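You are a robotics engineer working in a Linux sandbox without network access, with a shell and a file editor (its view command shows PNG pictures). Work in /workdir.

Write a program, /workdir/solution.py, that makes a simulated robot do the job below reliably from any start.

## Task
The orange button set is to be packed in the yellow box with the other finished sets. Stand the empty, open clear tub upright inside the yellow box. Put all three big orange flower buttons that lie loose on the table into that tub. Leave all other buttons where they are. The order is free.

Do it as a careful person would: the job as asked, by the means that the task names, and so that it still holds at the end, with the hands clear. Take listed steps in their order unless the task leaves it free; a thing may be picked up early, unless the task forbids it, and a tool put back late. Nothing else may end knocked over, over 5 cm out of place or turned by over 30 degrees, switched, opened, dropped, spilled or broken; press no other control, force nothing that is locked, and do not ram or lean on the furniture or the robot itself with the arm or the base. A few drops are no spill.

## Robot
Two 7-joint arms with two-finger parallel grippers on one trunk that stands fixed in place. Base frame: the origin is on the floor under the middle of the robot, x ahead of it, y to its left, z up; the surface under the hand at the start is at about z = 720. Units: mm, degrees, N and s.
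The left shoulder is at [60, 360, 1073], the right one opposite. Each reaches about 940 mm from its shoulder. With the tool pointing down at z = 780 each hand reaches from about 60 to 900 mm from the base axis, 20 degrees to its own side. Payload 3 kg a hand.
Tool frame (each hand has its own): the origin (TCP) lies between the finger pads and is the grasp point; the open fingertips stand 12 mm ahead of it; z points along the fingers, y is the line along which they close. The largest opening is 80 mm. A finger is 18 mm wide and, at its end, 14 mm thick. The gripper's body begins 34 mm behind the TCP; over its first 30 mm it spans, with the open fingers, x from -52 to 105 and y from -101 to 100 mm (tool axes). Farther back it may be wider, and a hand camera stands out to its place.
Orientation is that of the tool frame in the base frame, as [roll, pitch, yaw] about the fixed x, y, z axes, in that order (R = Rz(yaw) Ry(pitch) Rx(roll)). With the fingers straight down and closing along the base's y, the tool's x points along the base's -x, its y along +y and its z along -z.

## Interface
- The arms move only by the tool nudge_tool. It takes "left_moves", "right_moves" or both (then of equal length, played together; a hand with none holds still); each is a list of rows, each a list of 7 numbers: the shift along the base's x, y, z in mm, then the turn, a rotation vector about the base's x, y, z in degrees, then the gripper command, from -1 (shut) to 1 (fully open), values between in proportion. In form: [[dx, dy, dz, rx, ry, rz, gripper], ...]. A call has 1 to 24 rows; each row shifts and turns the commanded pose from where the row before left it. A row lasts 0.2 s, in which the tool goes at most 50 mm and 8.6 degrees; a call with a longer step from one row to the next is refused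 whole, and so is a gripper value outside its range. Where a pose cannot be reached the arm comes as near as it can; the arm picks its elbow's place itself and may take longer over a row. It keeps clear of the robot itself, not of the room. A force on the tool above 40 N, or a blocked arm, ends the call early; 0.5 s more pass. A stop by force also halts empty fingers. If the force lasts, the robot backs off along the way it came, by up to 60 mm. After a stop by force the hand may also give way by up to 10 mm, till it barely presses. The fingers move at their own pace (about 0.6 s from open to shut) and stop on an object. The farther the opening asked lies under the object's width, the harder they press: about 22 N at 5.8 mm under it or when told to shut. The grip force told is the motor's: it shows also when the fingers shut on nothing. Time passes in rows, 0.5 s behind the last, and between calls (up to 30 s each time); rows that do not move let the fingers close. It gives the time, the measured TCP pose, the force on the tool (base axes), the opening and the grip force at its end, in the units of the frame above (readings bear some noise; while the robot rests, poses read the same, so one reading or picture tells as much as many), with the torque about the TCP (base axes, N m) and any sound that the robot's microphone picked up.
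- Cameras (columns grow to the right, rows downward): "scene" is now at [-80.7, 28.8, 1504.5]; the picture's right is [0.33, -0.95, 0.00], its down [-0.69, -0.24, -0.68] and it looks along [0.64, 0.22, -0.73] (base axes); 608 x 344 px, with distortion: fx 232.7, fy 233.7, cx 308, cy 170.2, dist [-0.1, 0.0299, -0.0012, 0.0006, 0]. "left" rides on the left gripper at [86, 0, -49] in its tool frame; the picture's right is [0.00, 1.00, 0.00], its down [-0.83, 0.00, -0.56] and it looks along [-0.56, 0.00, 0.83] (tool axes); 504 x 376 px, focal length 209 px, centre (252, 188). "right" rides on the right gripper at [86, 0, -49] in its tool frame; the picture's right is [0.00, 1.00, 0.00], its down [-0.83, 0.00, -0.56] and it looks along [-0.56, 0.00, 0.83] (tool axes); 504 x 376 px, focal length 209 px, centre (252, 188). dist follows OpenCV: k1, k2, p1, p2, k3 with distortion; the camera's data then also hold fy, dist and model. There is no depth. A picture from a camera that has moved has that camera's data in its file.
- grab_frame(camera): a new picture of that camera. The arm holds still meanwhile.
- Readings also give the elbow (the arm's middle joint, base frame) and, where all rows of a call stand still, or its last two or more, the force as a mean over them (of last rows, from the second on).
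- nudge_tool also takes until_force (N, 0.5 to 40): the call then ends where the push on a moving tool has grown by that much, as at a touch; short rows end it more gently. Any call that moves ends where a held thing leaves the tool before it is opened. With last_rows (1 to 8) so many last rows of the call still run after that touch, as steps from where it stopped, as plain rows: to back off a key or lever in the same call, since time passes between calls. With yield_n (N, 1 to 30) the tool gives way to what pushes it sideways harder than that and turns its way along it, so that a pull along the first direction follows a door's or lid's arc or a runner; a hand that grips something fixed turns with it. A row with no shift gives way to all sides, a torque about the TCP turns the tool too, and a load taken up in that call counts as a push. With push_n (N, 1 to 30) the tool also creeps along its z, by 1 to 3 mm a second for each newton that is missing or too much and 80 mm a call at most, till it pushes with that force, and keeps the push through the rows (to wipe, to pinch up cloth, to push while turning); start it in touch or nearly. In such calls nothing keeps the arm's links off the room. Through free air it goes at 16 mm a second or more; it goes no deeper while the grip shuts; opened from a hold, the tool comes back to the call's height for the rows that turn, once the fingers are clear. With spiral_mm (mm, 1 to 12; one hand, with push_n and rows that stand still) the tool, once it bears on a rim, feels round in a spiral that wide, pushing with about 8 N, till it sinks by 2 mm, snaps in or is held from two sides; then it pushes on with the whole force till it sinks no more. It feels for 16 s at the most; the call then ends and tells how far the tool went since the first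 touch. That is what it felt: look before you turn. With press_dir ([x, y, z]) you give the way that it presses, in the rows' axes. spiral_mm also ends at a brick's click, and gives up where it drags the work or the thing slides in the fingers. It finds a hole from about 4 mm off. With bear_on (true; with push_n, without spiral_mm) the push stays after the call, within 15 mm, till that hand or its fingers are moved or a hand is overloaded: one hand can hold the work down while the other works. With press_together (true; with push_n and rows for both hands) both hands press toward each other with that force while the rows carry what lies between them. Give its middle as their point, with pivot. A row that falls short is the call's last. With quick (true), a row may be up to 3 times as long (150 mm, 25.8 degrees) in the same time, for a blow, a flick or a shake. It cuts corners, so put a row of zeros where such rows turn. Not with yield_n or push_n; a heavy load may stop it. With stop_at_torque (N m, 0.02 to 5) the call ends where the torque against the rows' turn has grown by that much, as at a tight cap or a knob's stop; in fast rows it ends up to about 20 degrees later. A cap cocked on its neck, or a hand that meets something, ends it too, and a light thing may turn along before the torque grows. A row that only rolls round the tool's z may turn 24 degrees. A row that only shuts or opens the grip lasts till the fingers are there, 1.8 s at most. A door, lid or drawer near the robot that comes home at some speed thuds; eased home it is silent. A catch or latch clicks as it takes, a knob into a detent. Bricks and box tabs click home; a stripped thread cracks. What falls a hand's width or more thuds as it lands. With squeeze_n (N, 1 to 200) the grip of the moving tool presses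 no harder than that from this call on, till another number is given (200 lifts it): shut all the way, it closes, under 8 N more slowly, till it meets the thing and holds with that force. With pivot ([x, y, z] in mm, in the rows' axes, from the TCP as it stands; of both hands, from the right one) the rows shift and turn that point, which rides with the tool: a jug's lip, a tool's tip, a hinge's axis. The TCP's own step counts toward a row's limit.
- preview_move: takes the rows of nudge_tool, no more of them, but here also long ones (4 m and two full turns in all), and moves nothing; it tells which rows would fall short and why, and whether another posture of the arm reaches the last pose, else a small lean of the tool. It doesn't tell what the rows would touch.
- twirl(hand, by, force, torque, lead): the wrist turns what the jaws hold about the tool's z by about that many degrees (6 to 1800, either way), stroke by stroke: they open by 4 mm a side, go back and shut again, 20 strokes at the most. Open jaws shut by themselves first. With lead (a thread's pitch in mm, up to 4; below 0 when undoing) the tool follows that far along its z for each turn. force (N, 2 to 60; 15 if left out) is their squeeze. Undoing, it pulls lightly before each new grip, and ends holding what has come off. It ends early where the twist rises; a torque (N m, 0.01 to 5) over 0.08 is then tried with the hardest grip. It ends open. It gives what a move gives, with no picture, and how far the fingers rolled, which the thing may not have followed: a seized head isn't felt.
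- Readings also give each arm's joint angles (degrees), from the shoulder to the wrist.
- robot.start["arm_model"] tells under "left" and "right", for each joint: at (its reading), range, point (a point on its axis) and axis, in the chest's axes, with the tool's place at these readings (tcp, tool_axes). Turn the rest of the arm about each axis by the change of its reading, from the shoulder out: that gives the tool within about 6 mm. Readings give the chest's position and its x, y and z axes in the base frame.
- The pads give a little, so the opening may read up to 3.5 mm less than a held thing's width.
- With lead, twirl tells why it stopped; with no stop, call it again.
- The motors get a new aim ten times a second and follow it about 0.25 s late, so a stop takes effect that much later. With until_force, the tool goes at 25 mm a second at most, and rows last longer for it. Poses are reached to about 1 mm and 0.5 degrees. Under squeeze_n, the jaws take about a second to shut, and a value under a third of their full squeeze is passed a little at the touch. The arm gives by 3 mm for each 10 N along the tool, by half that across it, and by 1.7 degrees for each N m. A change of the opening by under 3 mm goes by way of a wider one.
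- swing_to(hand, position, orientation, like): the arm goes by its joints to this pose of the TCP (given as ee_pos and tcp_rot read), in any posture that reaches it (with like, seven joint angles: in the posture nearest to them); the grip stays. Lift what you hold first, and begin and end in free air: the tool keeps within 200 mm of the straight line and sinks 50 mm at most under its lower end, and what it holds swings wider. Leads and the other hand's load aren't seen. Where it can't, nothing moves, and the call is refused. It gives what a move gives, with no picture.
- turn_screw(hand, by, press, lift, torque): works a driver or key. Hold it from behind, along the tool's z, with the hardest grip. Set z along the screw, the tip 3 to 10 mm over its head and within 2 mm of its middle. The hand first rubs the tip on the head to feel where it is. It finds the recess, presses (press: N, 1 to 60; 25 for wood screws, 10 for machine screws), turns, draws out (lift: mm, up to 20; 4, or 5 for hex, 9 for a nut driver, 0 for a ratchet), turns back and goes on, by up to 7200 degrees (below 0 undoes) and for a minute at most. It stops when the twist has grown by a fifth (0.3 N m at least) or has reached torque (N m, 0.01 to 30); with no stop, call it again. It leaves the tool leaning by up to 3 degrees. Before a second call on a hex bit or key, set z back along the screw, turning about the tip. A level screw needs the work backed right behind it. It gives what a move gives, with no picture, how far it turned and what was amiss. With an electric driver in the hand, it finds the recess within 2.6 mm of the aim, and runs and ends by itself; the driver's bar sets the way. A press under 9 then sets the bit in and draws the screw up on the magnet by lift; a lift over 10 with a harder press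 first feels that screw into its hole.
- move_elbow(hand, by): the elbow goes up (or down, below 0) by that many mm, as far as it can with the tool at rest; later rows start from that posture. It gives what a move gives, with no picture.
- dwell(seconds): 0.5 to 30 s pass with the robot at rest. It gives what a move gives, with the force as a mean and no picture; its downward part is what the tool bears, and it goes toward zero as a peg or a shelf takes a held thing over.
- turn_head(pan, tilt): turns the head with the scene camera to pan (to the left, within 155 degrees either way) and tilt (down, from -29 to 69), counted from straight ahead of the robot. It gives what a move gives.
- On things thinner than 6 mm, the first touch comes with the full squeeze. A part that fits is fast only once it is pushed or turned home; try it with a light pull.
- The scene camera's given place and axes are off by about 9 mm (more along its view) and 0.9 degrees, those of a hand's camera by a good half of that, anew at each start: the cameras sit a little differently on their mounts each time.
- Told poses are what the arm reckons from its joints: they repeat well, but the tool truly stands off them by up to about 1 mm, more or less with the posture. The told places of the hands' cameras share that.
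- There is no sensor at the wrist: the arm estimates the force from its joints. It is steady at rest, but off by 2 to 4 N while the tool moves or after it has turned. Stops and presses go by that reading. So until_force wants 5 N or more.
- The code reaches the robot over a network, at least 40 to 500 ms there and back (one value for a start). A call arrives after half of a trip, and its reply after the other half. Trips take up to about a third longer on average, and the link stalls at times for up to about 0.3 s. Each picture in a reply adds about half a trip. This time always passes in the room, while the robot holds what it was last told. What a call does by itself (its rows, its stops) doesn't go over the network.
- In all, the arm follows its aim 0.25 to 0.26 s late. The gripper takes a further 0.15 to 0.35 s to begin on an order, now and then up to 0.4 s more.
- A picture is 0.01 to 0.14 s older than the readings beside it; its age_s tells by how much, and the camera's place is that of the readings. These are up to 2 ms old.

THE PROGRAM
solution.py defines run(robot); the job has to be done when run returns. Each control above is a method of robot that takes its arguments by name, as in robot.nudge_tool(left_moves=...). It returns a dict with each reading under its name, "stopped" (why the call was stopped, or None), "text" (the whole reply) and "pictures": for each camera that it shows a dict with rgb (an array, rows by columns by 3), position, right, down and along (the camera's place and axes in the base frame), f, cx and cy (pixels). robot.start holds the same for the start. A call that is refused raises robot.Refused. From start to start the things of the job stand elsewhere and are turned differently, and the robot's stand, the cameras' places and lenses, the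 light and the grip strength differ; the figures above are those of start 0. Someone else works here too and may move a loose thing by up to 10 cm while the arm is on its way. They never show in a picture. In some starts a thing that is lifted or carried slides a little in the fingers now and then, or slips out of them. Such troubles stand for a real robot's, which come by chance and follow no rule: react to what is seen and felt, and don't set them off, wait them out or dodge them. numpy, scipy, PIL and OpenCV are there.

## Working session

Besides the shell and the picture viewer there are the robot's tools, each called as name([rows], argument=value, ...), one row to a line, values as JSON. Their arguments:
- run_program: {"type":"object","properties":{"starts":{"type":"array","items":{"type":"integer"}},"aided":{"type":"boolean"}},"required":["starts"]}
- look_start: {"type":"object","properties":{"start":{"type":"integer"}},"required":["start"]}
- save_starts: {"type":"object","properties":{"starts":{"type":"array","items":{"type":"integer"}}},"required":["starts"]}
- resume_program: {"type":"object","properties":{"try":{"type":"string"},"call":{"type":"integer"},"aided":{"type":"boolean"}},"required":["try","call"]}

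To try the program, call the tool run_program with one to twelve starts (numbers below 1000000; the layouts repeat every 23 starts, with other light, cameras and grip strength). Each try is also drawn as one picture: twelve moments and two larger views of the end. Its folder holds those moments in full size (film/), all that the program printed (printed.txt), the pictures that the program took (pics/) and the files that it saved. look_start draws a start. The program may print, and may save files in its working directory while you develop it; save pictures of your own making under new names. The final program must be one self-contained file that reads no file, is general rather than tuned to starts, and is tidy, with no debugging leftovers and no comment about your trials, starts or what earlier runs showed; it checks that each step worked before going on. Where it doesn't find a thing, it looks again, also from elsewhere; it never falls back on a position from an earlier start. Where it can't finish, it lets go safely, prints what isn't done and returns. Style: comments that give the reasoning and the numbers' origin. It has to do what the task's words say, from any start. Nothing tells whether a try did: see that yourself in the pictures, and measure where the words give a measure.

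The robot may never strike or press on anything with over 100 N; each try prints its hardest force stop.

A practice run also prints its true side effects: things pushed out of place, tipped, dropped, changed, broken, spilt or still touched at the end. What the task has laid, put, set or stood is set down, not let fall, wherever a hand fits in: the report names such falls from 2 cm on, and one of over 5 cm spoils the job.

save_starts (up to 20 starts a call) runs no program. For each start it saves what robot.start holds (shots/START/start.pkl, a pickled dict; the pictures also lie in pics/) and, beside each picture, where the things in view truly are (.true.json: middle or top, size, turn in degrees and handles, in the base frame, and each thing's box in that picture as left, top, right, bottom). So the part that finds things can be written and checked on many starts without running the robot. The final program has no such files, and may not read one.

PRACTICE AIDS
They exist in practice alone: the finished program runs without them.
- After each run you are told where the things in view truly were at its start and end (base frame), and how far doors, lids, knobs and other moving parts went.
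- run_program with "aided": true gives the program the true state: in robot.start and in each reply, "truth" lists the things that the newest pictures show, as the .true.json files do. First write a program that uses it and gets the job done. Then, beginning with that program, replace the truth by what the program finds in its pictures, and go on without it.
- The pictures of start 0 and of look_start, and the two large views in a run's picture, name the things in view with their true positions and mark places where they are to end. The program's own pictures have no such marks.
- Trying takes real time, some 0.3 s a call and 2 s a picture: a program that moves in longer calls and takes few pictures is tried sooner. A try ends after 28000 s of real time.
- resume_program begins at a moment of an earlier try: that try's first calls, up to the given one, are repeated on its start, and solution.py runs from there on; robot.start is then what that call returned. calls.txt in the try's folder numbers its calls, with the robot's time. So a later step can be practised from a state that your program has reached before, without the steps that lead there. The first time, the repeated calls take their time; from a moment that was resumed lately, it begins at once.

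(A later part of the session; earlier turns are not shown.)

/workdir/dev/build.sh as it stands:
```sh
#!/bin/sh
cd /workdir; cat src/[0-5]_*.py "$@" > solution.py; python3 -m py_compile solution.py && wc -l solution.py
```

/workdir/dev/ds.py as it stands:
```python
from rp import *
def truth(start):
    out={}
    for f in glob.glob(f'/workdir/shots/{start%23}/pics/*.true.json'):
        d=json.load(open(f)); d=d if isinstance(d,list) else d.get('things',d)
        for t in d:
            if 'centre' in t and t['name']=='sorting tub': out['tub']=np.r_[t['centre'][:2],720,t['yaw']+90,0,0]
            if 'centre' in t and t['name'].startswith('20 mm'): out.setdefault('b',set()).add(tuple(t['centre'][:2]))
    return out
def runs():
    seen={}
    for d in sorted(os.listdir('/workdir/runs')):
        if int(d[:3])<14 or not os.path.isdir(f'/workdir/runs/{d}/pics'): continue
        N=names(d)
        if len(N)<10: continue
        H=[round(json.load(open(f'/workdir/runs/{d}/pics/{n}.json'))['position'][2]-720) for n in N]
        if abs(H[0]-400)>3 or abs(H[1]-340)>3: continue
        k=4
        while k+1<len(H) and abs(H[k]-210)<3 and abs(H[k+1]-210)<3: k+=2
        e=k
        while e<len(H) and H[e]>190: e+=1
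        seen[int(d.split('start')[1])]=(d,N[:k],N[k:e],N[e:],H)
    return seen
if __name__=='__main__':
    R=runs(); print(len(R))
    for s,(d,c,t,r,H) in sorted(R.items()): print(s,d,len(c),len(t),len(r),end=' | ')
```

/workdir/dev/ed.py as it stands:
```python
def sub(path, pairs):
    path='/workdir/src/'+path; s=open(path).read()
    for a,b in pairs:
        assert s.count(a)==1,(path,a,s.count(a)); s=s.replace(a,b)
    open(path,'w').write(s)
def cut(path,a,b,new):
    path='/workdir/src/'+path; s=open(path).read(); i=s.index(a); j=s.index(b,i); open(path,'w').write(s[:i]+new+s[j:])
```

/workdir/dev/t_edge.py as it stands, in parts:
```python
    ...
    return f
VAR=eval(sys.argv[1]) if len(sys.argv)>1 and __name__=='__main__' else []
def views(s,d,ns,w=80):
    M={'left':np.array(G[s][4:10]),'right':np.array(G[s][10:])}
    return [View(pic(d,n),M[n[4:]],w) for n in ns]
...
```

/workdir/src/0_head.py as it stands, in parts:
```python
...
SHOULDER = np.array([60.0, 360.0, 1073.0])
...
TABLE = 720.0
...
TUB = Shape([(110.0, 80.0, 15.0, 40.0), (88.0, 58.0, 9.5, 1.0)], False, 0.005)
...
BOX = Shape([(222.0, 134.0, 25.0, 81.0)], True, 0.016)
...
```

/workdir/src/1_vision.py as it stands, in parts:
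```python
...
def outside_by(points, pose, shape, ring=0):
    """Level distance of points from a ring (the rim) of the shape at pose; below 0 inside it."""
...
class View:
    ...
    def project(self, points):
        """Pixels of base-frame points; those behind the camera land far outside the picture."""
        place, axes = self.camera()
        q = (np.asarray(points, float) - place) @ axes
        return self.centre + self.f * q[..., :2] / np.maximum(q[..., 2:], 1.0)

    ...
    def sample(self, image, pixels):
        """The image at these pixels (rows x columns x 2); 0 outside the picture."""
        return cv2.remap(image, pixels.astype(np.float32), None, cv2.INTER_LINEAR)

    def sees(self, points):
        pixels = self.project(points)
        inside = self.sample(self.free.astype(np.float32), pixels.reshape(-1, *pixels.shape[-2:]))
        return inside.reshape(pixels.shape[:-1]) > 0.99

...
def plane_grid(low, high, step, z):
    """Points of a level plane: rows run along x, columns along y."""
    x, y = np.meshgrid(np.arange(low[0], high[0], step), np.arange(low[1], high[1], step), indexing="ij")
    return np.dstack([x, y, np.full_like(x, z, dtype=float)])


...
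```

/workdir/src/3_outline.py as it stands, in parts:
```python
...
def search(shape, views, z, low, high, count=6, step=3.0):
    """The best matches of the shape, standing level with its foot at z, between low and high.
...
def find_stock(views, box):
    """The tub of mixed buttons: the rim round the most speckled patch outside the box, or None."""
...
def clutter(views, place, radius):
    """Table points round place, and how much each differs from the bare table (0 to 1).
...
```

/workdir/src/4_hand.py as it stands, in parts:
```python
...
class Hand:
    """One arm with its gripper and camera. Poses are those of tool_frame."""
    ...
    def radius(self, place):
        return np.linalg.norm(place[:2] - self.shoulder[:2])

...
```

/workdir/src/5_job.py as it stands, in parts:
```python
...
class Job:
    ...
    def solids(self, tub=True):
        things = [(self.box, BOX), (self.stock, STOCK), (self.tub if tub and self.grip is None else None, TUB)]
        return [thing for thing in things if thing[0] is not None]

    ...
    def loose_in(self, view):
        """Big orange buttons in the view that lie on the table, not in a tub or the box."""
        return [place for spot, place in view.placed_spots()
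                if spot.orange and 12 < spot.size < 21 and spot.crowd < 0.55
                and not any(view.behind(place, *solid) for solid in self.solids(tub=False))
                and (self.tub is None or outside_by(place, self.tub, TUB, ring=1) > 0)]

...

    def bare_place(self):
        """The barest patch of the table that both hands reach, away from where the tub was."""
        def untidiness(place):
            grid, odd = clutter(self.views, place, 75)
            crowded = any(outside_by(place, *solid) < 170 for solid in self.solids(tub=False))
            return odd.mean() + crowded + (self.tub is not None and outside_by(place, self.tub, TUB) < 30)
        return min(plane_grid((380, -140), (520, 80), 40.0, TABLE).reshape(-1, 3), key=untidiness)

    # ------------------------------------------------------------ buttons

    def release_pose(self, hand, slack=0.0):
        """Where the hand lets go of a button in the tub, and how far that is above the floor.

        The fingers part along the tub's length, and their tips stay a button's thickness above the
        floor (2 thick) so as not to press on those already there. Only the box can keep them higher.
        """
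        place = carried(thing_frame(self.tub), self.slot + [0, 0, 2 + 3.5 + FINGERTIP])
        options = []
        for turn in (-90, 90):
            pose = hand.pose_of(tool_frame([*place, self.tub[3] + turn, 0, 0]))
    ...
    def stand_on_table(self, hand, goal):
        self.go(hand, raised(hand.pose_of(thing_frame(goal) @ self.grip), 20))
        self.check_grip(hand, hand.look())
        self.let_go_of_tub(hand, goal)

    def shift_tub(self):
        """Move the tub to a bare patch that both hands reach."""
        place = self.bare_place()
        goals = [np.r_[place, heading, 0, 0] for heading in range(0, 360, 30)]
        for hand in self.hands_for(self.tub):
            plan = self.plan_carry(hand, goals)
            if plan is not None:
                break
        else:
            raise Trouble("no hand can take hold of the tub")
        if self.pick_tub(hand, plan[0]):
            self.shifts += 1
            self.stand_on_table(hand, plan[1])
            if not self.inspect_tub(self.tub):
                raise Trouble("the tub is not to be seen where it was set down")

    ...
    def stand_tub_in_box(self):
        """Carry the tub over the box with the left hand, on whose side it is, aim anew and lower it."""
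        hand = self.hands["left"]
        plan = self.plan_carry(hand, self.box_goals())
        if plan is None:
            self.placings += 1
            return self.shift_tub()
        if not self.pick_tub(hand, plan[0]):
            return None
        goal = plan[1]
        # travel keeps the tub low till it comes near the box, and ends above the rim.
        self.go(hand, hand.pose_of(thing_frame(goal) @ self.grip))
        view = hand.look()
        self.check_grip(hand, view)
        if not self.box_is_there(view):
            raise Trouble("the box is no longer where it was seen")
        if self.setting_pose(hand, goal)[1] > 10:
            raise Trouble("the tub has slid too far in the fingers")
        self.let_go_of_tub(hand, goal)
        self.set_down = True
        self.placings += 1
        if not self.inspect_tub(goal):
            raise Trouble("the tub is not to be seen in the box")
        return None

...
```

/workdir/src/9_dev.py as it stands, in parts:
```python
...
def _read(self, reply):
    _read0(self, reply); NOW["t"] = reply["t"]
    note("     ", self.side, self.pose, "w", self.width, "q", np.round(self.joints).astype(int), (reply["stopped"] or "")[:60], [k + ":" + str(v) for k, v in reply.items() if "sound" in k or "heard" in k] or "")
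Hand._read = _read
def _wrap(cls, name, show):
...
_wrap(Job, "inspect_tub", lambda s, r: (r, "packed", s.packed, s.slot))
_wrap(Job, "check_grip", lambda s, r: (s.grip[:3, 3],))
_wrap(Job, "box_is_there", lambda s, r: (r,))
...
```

View /tmp/a.png

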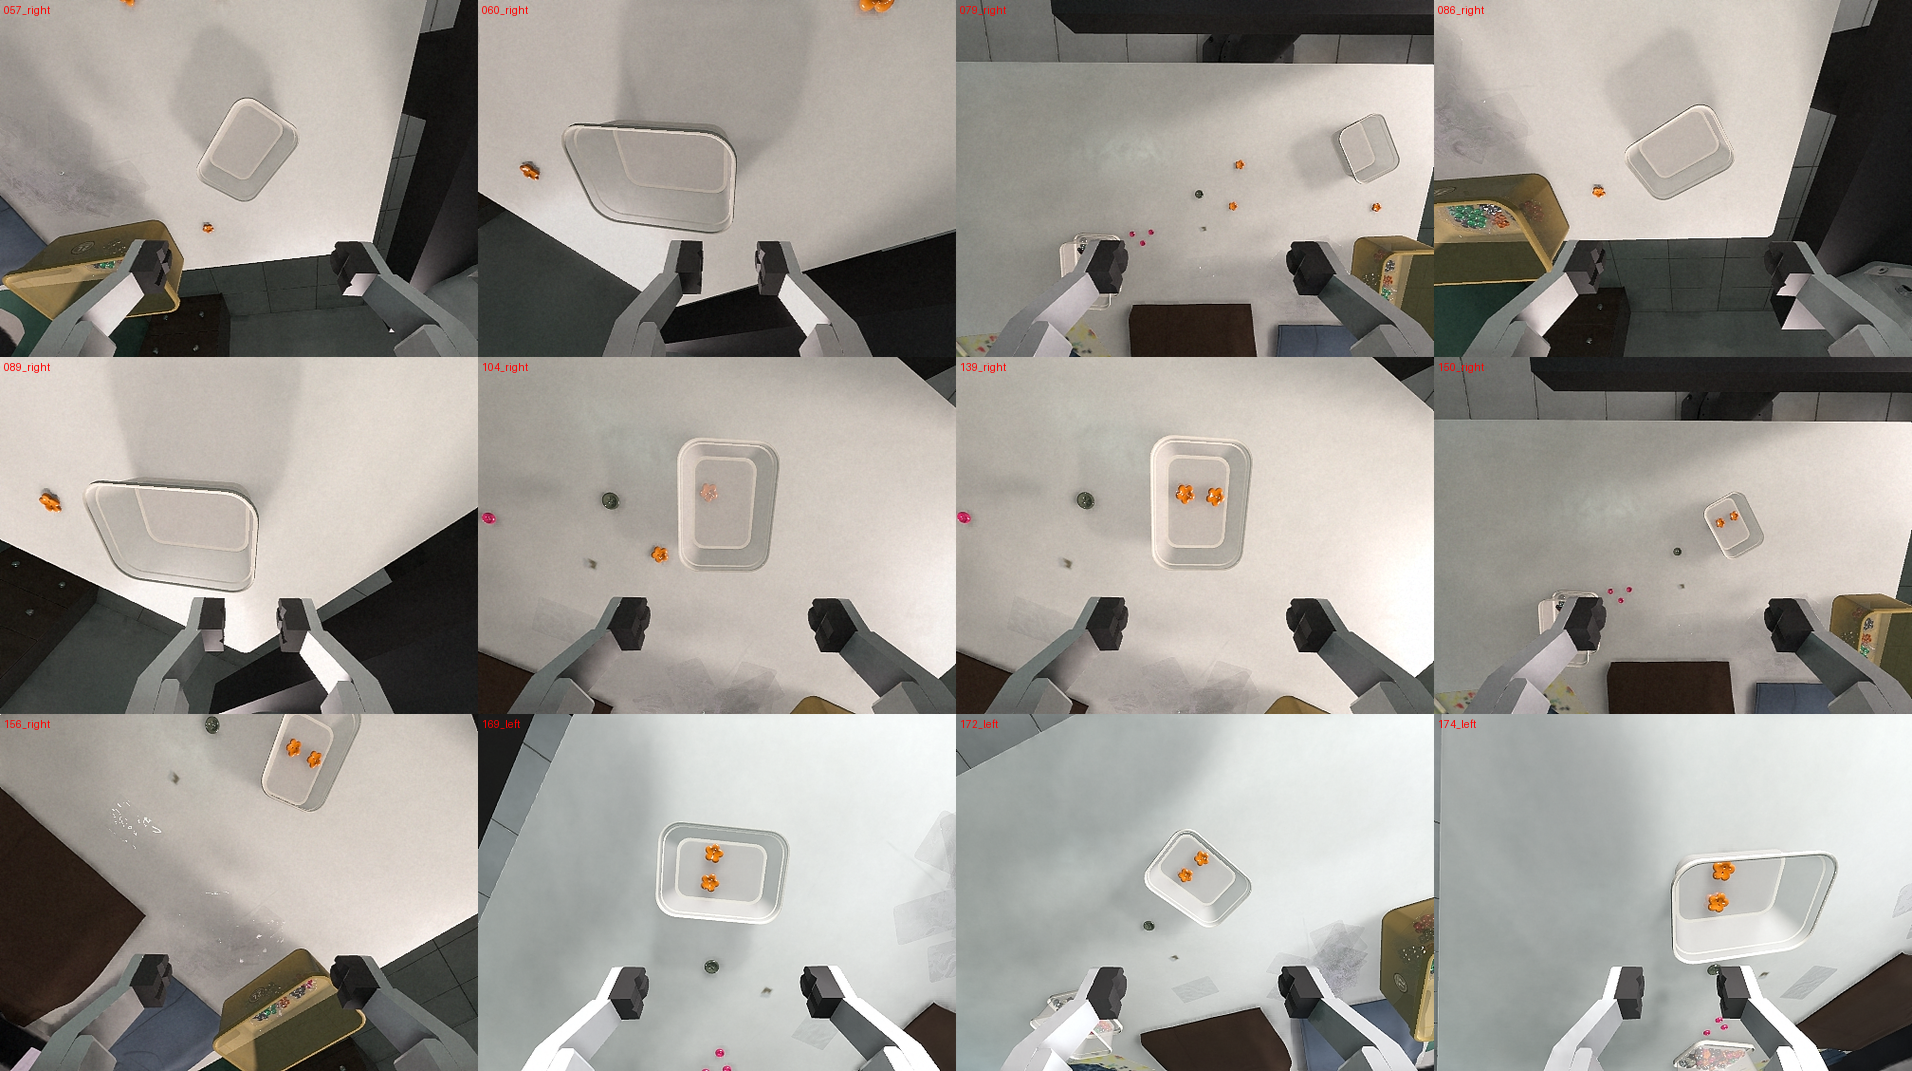

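```bash
cd /workdir/dev; python3 - <<'E'
from ed import *
cut('5_job.py','    def bare_place(self):','    # ------------------------------------------------------------ buttons','''    def bare_place(self):
        """The barest patch of the table that both hands reach, away from where the tub was.

        Shadows make a patch only a little odd, while a button on it, a hundredth of its area, is
        fully so and weighs far more. The hand needs 110 between the tub's middle and a button, and
        170 between it and the box.
        """
        def untidiness(place):
            odd = clutter(self.views, place, 70)[1]
            cramped = sum(max(0.0, 110 - np.linalg.norm(button - place)) / 20 for button in self.loose)
            crowded = any(outside_by(place, *solid) < 170 for solid in self.solids(tub=False))
            same = self.tub is not None and outside_by(place, self.tub, TUB) < 30
            return odd.mean() + 150 * np.mean(odd == 1) + cramped + crowded + same

        places = plane_grid((290, -200), (560, 130), 25.0, TABLE).reshape(-1, 3)
        return min((place for place in places if all(380 < hand.radius(place) < 660 for hand in self.hands.values())),
                   key=untidiness)

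''')
sub('5_job.py',[
("""            self.shifts += 1
            self.stand_on_table(hand, plan[1])
""","""            self.stand_on_table(hand, plan[1])
            self.shifts += 1
"""),
("""        self.set_down = True
        self.placings += 1
""","""        # Should a button be missing, it is searched for once more, now that the tub hides none of the table.
        self.set_down, self.thorough = True, False
        self.placings += 1
"""),
])
sub('9_dev.py',[("""(reply["stopped"] or "")[:60],""","""np.array(reply[self.side + "_wrist_force"]), (reply["stopped"] or "")[:130],"""),
("""_wrap(Job, "check_grip",""","""_wrap(Job, "bare_place", lambda s, r: (r,))\n_wrap(Job, "check_grip",""")])
E
cat > t_bare.py <<'E'
from t_edge import *
import time
def job(item):
    s,(d,c,t,r,H)=item; V=views(s,d,c[:4]); J=Job.__new__(Job); J.views=V; J.grip=None
    J.hands={}
    for side in('left','right'):
        h=Hand.__new__(Hand); h.shoulder=SHOULDER*[1,1 if side=='left' else -1,1]; J.hands[side]=h
    J.box=search(BOX,V,720,(450,-100),(900,400),count=2)[0].pose; J.stock=find_stock(V,J.box); J.tub=truth(s)['tub']; J.loose=[]
    for v in V:
        for p in J.loose_in(v):
            if all(np.linalg.norm(p-o)>12 for o in J.loose): J.loose.append(p)
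    t0=time.time(); p=J.bare_place(); t0=time.time()-t0
    grid=plane_grid((200,-300),(700,250),2.,722); im=np.zeros((*grid.shape[:2],3),np.float32)
    for v in V[::-1]:
        m=v.sees(grid); im[m]=v.sample(v.rgb,v.project(grid))[m]
    im=np.ascontiguousarray((im*190).clip(0,255).astype(np.uint8)); cv2.circle(im,(int((p[1]+300)/2),int((p[0]-200)/2)),31,(255,0,0),1); cv2.putText(im,str(s),(3,14),0,.45,(255,0,0))
    return s,p,min(np.linalg.norm(b-p) for b in J.loose),outside_by(p,J.box,BOX),outside_by(p,J.tub,TUB),t0,im
if __name__=='__main__':
    RR=runs(); L={}
    for s in sorted(RR):
        if s in G and len(RR[s][1])>4: L[s%23]=(s,RR[s])
    R=Pool(2).map(job,[L[k] for k in sorted(L)])
    print(np.array([(r[0]%23,*r[1][:2],*r[2:6]) for r in R]).round().astype(int).tolist())
    ims=[r[-1] for r in R]+[0*R[0][-1]]*(24-len(R)); Image.fromarray(np.vstack([np.hstack(ims[k:k+6]) for k in range(0,24,6)])).save('/tmp/a.png')
E
python3 t_bare.py; ./build.sh src/9_dev.py
```

```text
[[0, 365, 25, 123, 192, 67, 1], [1, 315, 75, 113, 244, 59, 1], [2, 365, 125, 204, 192, 88, 1], [3, 340, -100, 108, 255, 94, 1], [4, 465, -25, 146, 174, 136, 0], [5, 390, 125, 203, 172, 67, 1], [6, 340, -100, 138, 298, 126, 0], [7, 440, 75, 146, 170, 96, 1], [8, 415, 100, 134, 194, 199, 1], [9, 465, -100, 113, 172, 80, 1], [10, 365, 125, 145, 193, 115, 1], [11, 390, 25, 113, 172, 92, 1], [12, 315, 75, 124, 244, 92, 1], [13, 365, -100, 145, 284, 91, 0], [14, 440, -175, 148, 255, 113, 0], [15, 365, 75, 111, 199, 90, 1], [16, 340, 100, 159, 178, 84, 0], [17, 340, 100, 182, 219, 64, 1], [18, 365, 125, 285, 192, 74, 1], [19, 315, 75, 114, 242, 63, 1], [20, 315, -75, 184, 275, 120, 1], [21, 365, 125, 199, 193, 268, 1], [22, 340, -75, 139, 279, 93, 1]]
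1382 solution.py
```

View /tmp/a.png

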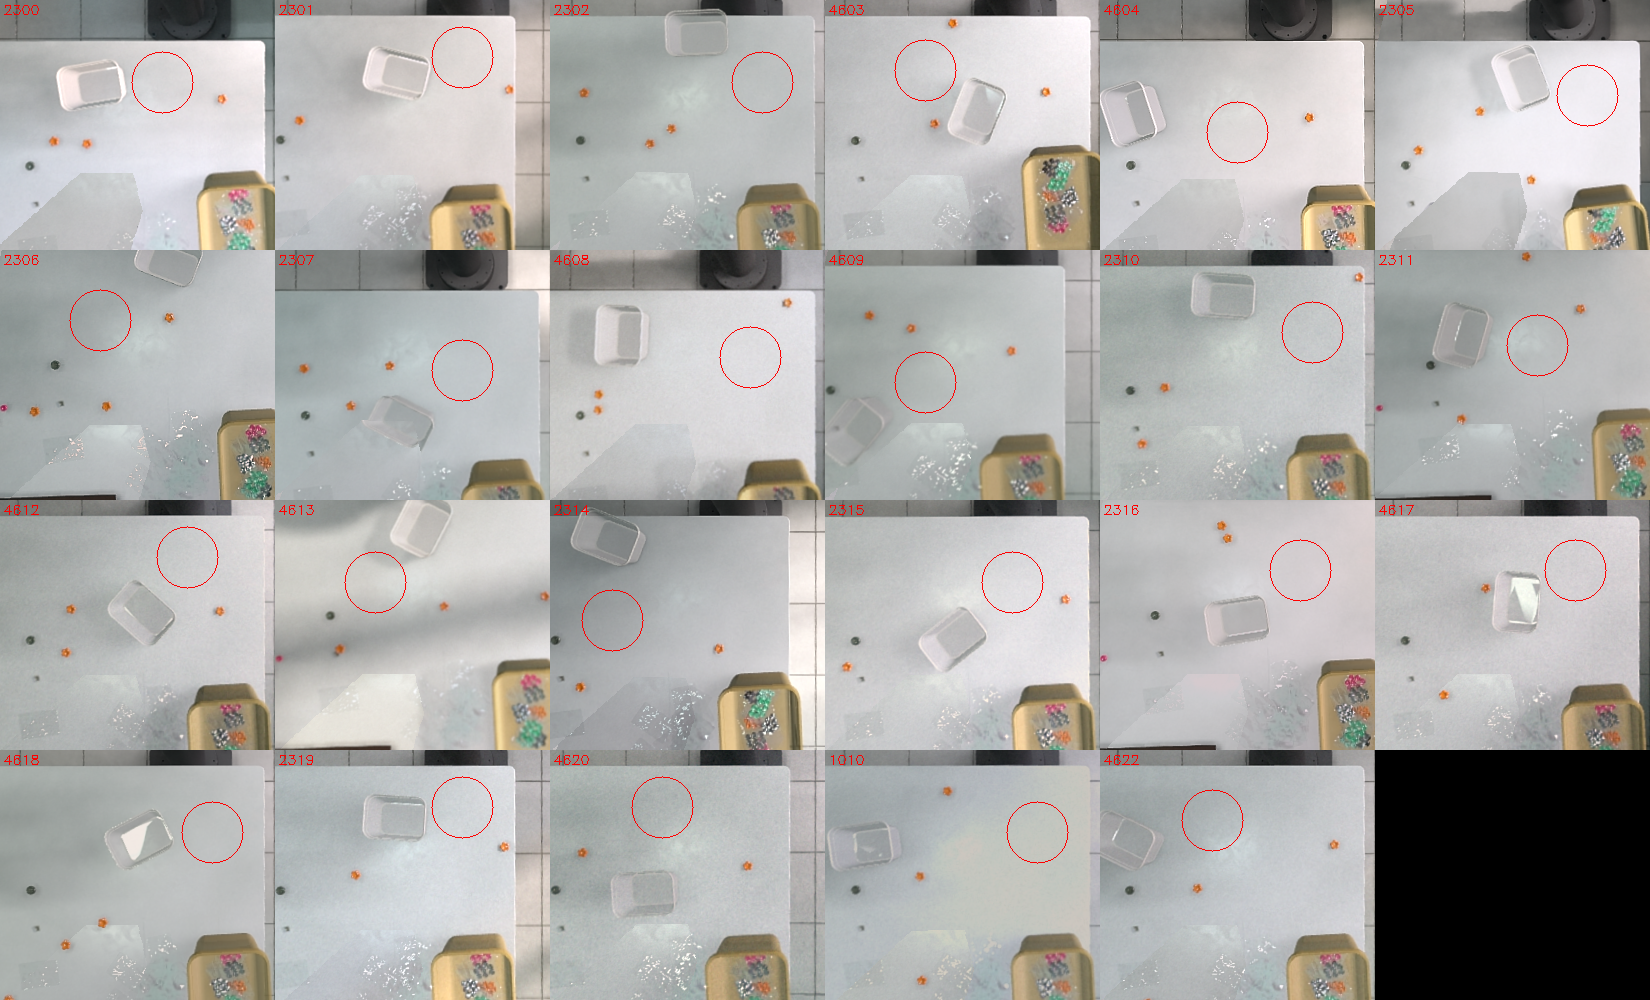

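run_program(starts=[6912,6900,6906,6922])

```text
start 6912: the program ran to its end; ended at 182 s after 90 calls; force stops 0; side effects: none; picture: runs/040_start6912/film.png
truly, at the start (base frame, mm): sorting tub middle [421.0, -4.0, 740.0], turned -42.0 degrees; yellow box top [668.0, 154.0, 722.0], turned -87.0 degrees; 20 mm spare flower button middle [418.0, -159.0, 722.0], turned 168.0 degrees; 20 mm spare flower button middle [422.0, 140.0, 722.0], turned -70.0 degrees; 20 mm spare flower button middle [505.0, -169.0, 722.0], turned -55.0 degrees; 18 mm spare button middle [480.0, -240.0, 722.0], turned -90.0 degrees; 12.5 mm button middle [566.0, -343.0, 722.0], turned -50.0 degrees; 12.5 mm button middle [592.0, -362.0, 722.0], turned -90.0 degrees; 12.5 mm button middle [571.0, -384.0, 722.0], turned -70.0 degrees; yellow box middle [668.0, 154.0, 761.0], turned -87.0 degrees; unzipped bag middle [649.0, -227.0, 721.0], its own corners [[669.0, -182.0, 721.0], [617.0, -189.0, 720.0], [628.0, -266.0, 721.0], [679.0, -259.0, 721.0]], 100% lying open; 15 mm flower button middle [601.0, -434.0, 733.0], turned -57.0 degrees; 12 mm button middle [626.0, 155.0, 729.0], turned -75.0 degrees; grey button bag middle [638.0, 152.0, 727.0], its own corners [[649.0, 200.0, 724.0], [600.0, 183.0, 732.0], [625.0, 110.0, 727.0], [674.0, 126.0, 722.0]], 100% lying open; pink button bag middle [626.0, 150.0, 724.0], its own corners [[607.0, 196.0, 725.0], [577.0, 153.0, 727.0], [640.0, 108.0, 723.0], [670.0, 151.0, 723.0]], 100% lying open; 15 mm button middle [631.0, -436.0, 730.0], turned 103.0 degrees
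truly, at the end (base frame, mm): sorting tub middle [666.0, 170.0, 754.0], turned -87.0 degrees; yellow box top [668.0, 154.0, 722.0], turned -87.0 degrees; 20 mm spare flower button middle [675.0, 170.0, 738.0], turned 156.0 degrees; 20 mm spare flower button middle [656.0, 151.0, 738.0], turned -88.0 degrees; 20 mm spare flower button middle [654.0, 182.0, 737.0], turned -69.0 degrees; 15 mm domed button middle [585.0, -489.0, 727.0], turned -26.0 degrees; 15 mm button middle [598.0, -476.0, 730.0], turned 48.0 degrees; 15 mm domed button middle [599.0, -488.0, 729.0], turned 84.0 degrees; 15 mm flower button middle [601.0, -434.0, 733.0], turned -57.0 degrees; 12.5 mm domed button middle [593.0, -448.0, 727.0], turned 167.0 degrees; 12.5 mm domed button middle [604.0, -454.0, 730.0], turned 135.0 degrees; 15 mm flower button middle [618.0, -463.0, 733.0], turned -81.0 degrees; 12.5 mm button middle [571.0, -384.0, 722.0], turned -70.0 degrees; 15 mm flower button middle [631.0, -477.0, 731.0], turned -61.0 degrees; mixed button tub middle [643.0, -467.0, 745.0], turned -93.0 degrees; 15 mm button middle [631.0, -436.0, 730.0], turned 103.0 degrees
Done.
t 181.4 pics 23

start 6900: the program ran to its end; ended at 167 s after 90 calls; force stops 0; side effects: none; picture: runs/040_start6900/film.png
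truly, at the start (base frame, mm): sorting tub middle [369.0, -98.0, 740.0], turned -171.0 degrees; yellow box top [642.0, 171.0, 722.0], turned -86.0 degrees; 20 mm spare flower button middle [481.0, -192.0, 722.0], turned -166.0 degrees; 20 mm spare flower button middle [397.0, 144.0, 722.0], turned 157.0 degrees; 20 mm spare flower button middle [486.0, -126.0, 722.0], turned -66.0 degrees; yellow box middle [642.0, 171.0, 761.0], turned -86.0 degrees; 12 mm button middle [577.0, 169.0, 724.0], turned -68.0 degrees; 12 mm button middle [587.0, 161.0, 724.0], turned -64.0 degrees; 12 mm button middle [600.0, 172.0, 729.0], turned -75.0 degrees; 12 mm button middle [577.0, 181.0, 724.0], turned -80.0 degrees; 12 mm button middle [596.0, 185.0, 729.0], turned -59.0 degrees; 12 mm button middle [588.0, 173.0, 724.0], turned -89.0 degrees; pink button bag middle [600.0, 166.0, 724.0], its own corners [[580.0, 212.0, 724.0], [551.0, 169.0, 727.0], [615.0, 125.0, 723.0], [644.0, 167.0, 722.0]], 100% lying open; 12 mm button middle [584.0, 191.0, 724.0], turned -67.0 degrees; grey button bag middle [612.0, 168.0, 727.0], its own corners [[622.0, 216.0, 724.0], [574.0, 199.0, 732.0], [600.0, 126.0, 727.0], [648.0, 143.0, 722.0]], 100% lying open; 12 mm button middle [603.0, 195.0, 727.0], turned -52.0 degrees
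truly, at the end (base frame, mm): sorting tub middle [641.0, 184.0, 754.0], turned -86.0 degrees; yellow box top [642.0, 171.0, 722.0], turned -86.0 degrees; 20 mm spare flower button middle [632.0, 182.0, 738.0], turned -164.0 degrees; 20 mm spare flower button middle [648.0, 199.0, 738.0], turned 151.0 degrees; 20 mm spare flower button middle [650.0, 171.0, 739.0], turned -64.0 degrees; 15 mm domed button middle [635.0, -489.0, 727.0], turned -26.0 degrees; mixed button tub middle [693.0, -467.0, 745.0], turned -93.0 degrees; mixed button tub lid middle [697.0, -463.0, 723.0], turned -93.0 degrees; 18 mm spare button middle [530.0, -240.0, 722.0], turned -90.0 degrees; 12 mm button middle [584.0, 191.0, 724.0], turned -66.0 degrees; 12 mm button middle [604.0, 195.0, 727.0], turned -51.0 degrees; 12 mm button middle [614.0, 198.0, 725.0], turned -75.0 degrees; 12 mm button middle [596.0, 185.0, 729.0], turned -63.0 degrees; 12 mm button middle [577.0, 181.0, 724.0], turned -80.0 degrees; 12 mm button middle [608.0, 182.0, 729.0], turned -57.0 degrees; 12 mm button middle [588.0, 173.0, 724.0], turned -89.0 degrees
Done.
t 166.7 pics 23

start 6906: the program ran to its end; ended at 261 s after 145 calls; force stops 0; side effects: none; picture: runs/040_start6906/film.png
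truly, at the start (base frame, mm): sorting tub middle [229.0, 44.0, 740.0], turned -21.0 degrees; yellow box top [618.0, 204.0, 722.0], turned -87.0 degrees; 20 mm spare flower button middle [523.0, -231.0, 722.0], turned -4.0 degrees; 20 mm spare flower button middle [512.0, -87.0, 722.0], turned -69.0 degrees; 12.5 mm button middle [516.0, -293.0, 722.0], turned -50.0 degrees; 18 mm spare button middle [430.0, -190.0, 722.0], turned -90.0 degrees; yellow box middle [618.0, 204.0, 761.0], turned -87.0 degrees; 12.5 mm button middle [542.0, -312.0, 722.0], turned -90.0 degrees; 12.5 mm button middle [521.0, -334.0, 722.0], turned -70.0 degrees; unzipped bag middle [599.0, -177.0, 721.0], its own corners [[619.0, -132.0, 721.0], [567.0, -139.0, 720.0], [578.0, -216.0, 721.0], [629.0, -209.0, 721.0]], 100% lying open; 12 mm button middle [563.0, 195.0, 724.0], turned -64.0 degrees; pink button bag middle [576.0, 200.0, 724.0], its own corners [[557.0, 246.0, 725.0], [527.0, 203.0, 727.0], [590.0, 158.0, 723.0], [620.0, 201.0, 723.0]], 100% lying open; 15 mm flower button middle [551.0, -384.0, 733.0], turned -57.0 degrees; grey button bag middle [588.0, 202.0, 727.0], its own corners [[599.0, 250.0, 724.0], [550.0, 233.0, 732.0], [575.0, 160.0, 727.0], [624.0, 176.0, 722.0]], 100% lying open; silver button bag middle [611.0, 193.0, 732.0], its own corners [[660.0, 185.0, 731.0], [640.0, 231.0, 744.0], [569.0, 203.0, 736.0], [588.0, 157.0, 724.0]], 100% lying open; 12 mm domed button middle [607.0, 187.0, 729.0], turned -78.0 degrees
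truly, at the end (base frame, mm): sorting tub middle [618.0, 221.0, 754.0], turned -86.0 degrees; yellow box top [618.0, 204.0, 722.0], turned -87.0 degrees; 20 mm spare flower button middle [636.0, 237.0, 738.0], turned -21.0 degrees; 20 mm spare flower button middle [646.0, 208.0, 740.0], turned -123.0 degrees; 20 mm spare flower button middle [654.0, 226.0, 739.0], turned -37.0 degrees; 15 mm domed button middle [535.0, -439.0, 727.0], turned -26.0 degrees; 12.5 mm flower button middle [555.0, -447.0, 730.0], turned 52.0 degrees; 15 mm button middle [548.0, -426.0, 730.0], turned 48.0 degrees; 15 mm domed button middle [549.0, -438.0, 729.0], turned 84.0 degrees; 12.5 mm button middle [558.0, -435.0, 730.0], turned -54.0 degrees; 15 mm flower button middle [565.0, -424.0, 730.0], turned 102.0 degrees; 12.5 mm domed button middle [554.0, -404.0, 730.0], turned 135.0 degrees; 15 mm flower button middle [568.0, -413.0, 733.0], turned -81.0 degrees; 12.5 mm domed button middle [543.0, -398.0, 727.0], turned 167.0 degrees; 15 mm flower button middle [551.0, -384.0, 733.0], turned -57.0 degrees; 12.5 mm domed button middle [590.0, -445.0, 734.0], turned -161.0 degrees
Looking again, as the left hand lost what it held
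Looking again, as the right hand lost what it held
Looking again, as the right hand lost what it held
Done.
t 261.4 pics 42

start 6922: the program ran to its end; ended at 228 s after 128 calls; force stops 0; side effects: none; picture: runs/040_start6922/film.png
truly, at the start (base frame, mm): sorting tub middle [379.0, -224.0, 740.0], turned -26.0 degrees; yellow box top [668.0, 154.0, 722.0], turned -87.0 degrees; 20 mm spare flower button middle [706.0, -206.0, 722.0], turned -131.0 degrees; 20 mm spare flower button middle [476.0, -105.0, 722.0], turned 75.0 degrees; 15 mm flower button middle [601.0, -434.0, 733.0], turned -57.0 degrees; 12.5 mm button middle [571.0, -384.0, 722.0], turned -70.0 degrees; 12.5 mm button middle [610.0, -443.0, 729.0], turned -85.0 degrees; 12.5 mm button middle [592.0, -362.0, 722.0], turned -90.0 degrees; 12.5 mm domed button middle [593.0, -448.0, 727.0], turned 167.0 degrees; 12.5 mm domed button middle [604.0, -454.0, 730.0], turned 135.0 degrees; 12.5 mm button middle [566.0, -343.0, 722.0], turned -50.0 degrees; 15 mm flower button middle [622.0, -436.0, 729.0], turned -51.0 degrees; 10 mm button middle [619.0, -449.0, 730.0], turned -125.0 degrees; 15 mm button middle [631.0, -436.0, 730.0], turned 103.0 degrees; 15 mm flower button middle [618.0, -463.0, 733.0], turned -81.0 degrees; mixed button tub middle [643.0, -467.0, 745.0], turned -93.0 degrees
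truly, at the end (base frame, mm): sorting tub middle [667.0, 168.0, 754.0], turned -87.0 degrees; yellow box top [668.0, 154.0, 722.0], turned -87.0 degrees; 20 mm spare flower button middle [679.0, 166.0, 738.0], turned -103.0 degrees; 20 mm spare flower button middle [658.0, 184.0, 737.0], turned 178.0 degrees; 20 mm spare flower button middle [663.0, 151.0, 738.0], turned 58.0 degrees; 15 mm domed button middle [585.0, -489.0, 727.0], turned -26.0 degrees; 15 mm button middle [598.0, -476.0, 730.0], turned 48.0 degrees; 15 mm flower button middle [601.0, -434.0, 733.0], turned -57.0 degrees; 12.5 mm domed button middle [593.0, -448.0, 727.0], turned 167.0 degrees; 12.5 mm domed button middle [604.0, -454.0, 730.0], turned 135.0 degrees; 15 mm flower button middle [615.0, -474.0, 730.0], turned 102.0 degrees; 15 mm flower button middle [618.0, -463.0, 733.0], turned -81.0 degrees; 12.5 mm button middle [571.0, -384.0, 722.0], turned -70.0 degrees; 15 mm flower button middle [631.0, -477.0, 731.0], turned -61.0 degrees; mixed button tub middle [643.0, -467.0, 745.0], turned -93.0 degrees; 15 mm button middle [631.0, -436.0, 730.0], turned 103.0 degrees
Looking again, as the right hand lost what it held
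Done.
t 228.2 pics 33
```

```bash
cd /workdir; ls; ls backup | tail -5; cat dev/build.sh; wc -l src/*.py; grep -n -i "shift\|bare" runs/040_*/notes.txt | head -30
```

```text
__pycache__
backup
dev
pics
runs
shots
solution.py
src
start0
v017.py
v025.py
v030.py
v032dev.py
v039.py
#!/bin/sh
cd /workdir; cat src/[0-5]_*.py "$@" > solution.py; python3 -m py_compile solution.py && wc -l solution.py
   55 src/0_head.py
  238 src/1_vision.py
   47 src/2_calib.py
  159 src/3_outline.py
  210 src/4_hand.py
  619 src/5_job.py
   54 src/9_dev.py
   17 src/9_drop.py
 1399 total
runs/040_start6922/notes.txt:61:  68.8 > shift_tub
runs/040_start6922/notes.txt:62:  68.8 > bare_place
runs/040_start6922/notes.txt:63:  68.8 < bare_place [315. -75. 720.]
```

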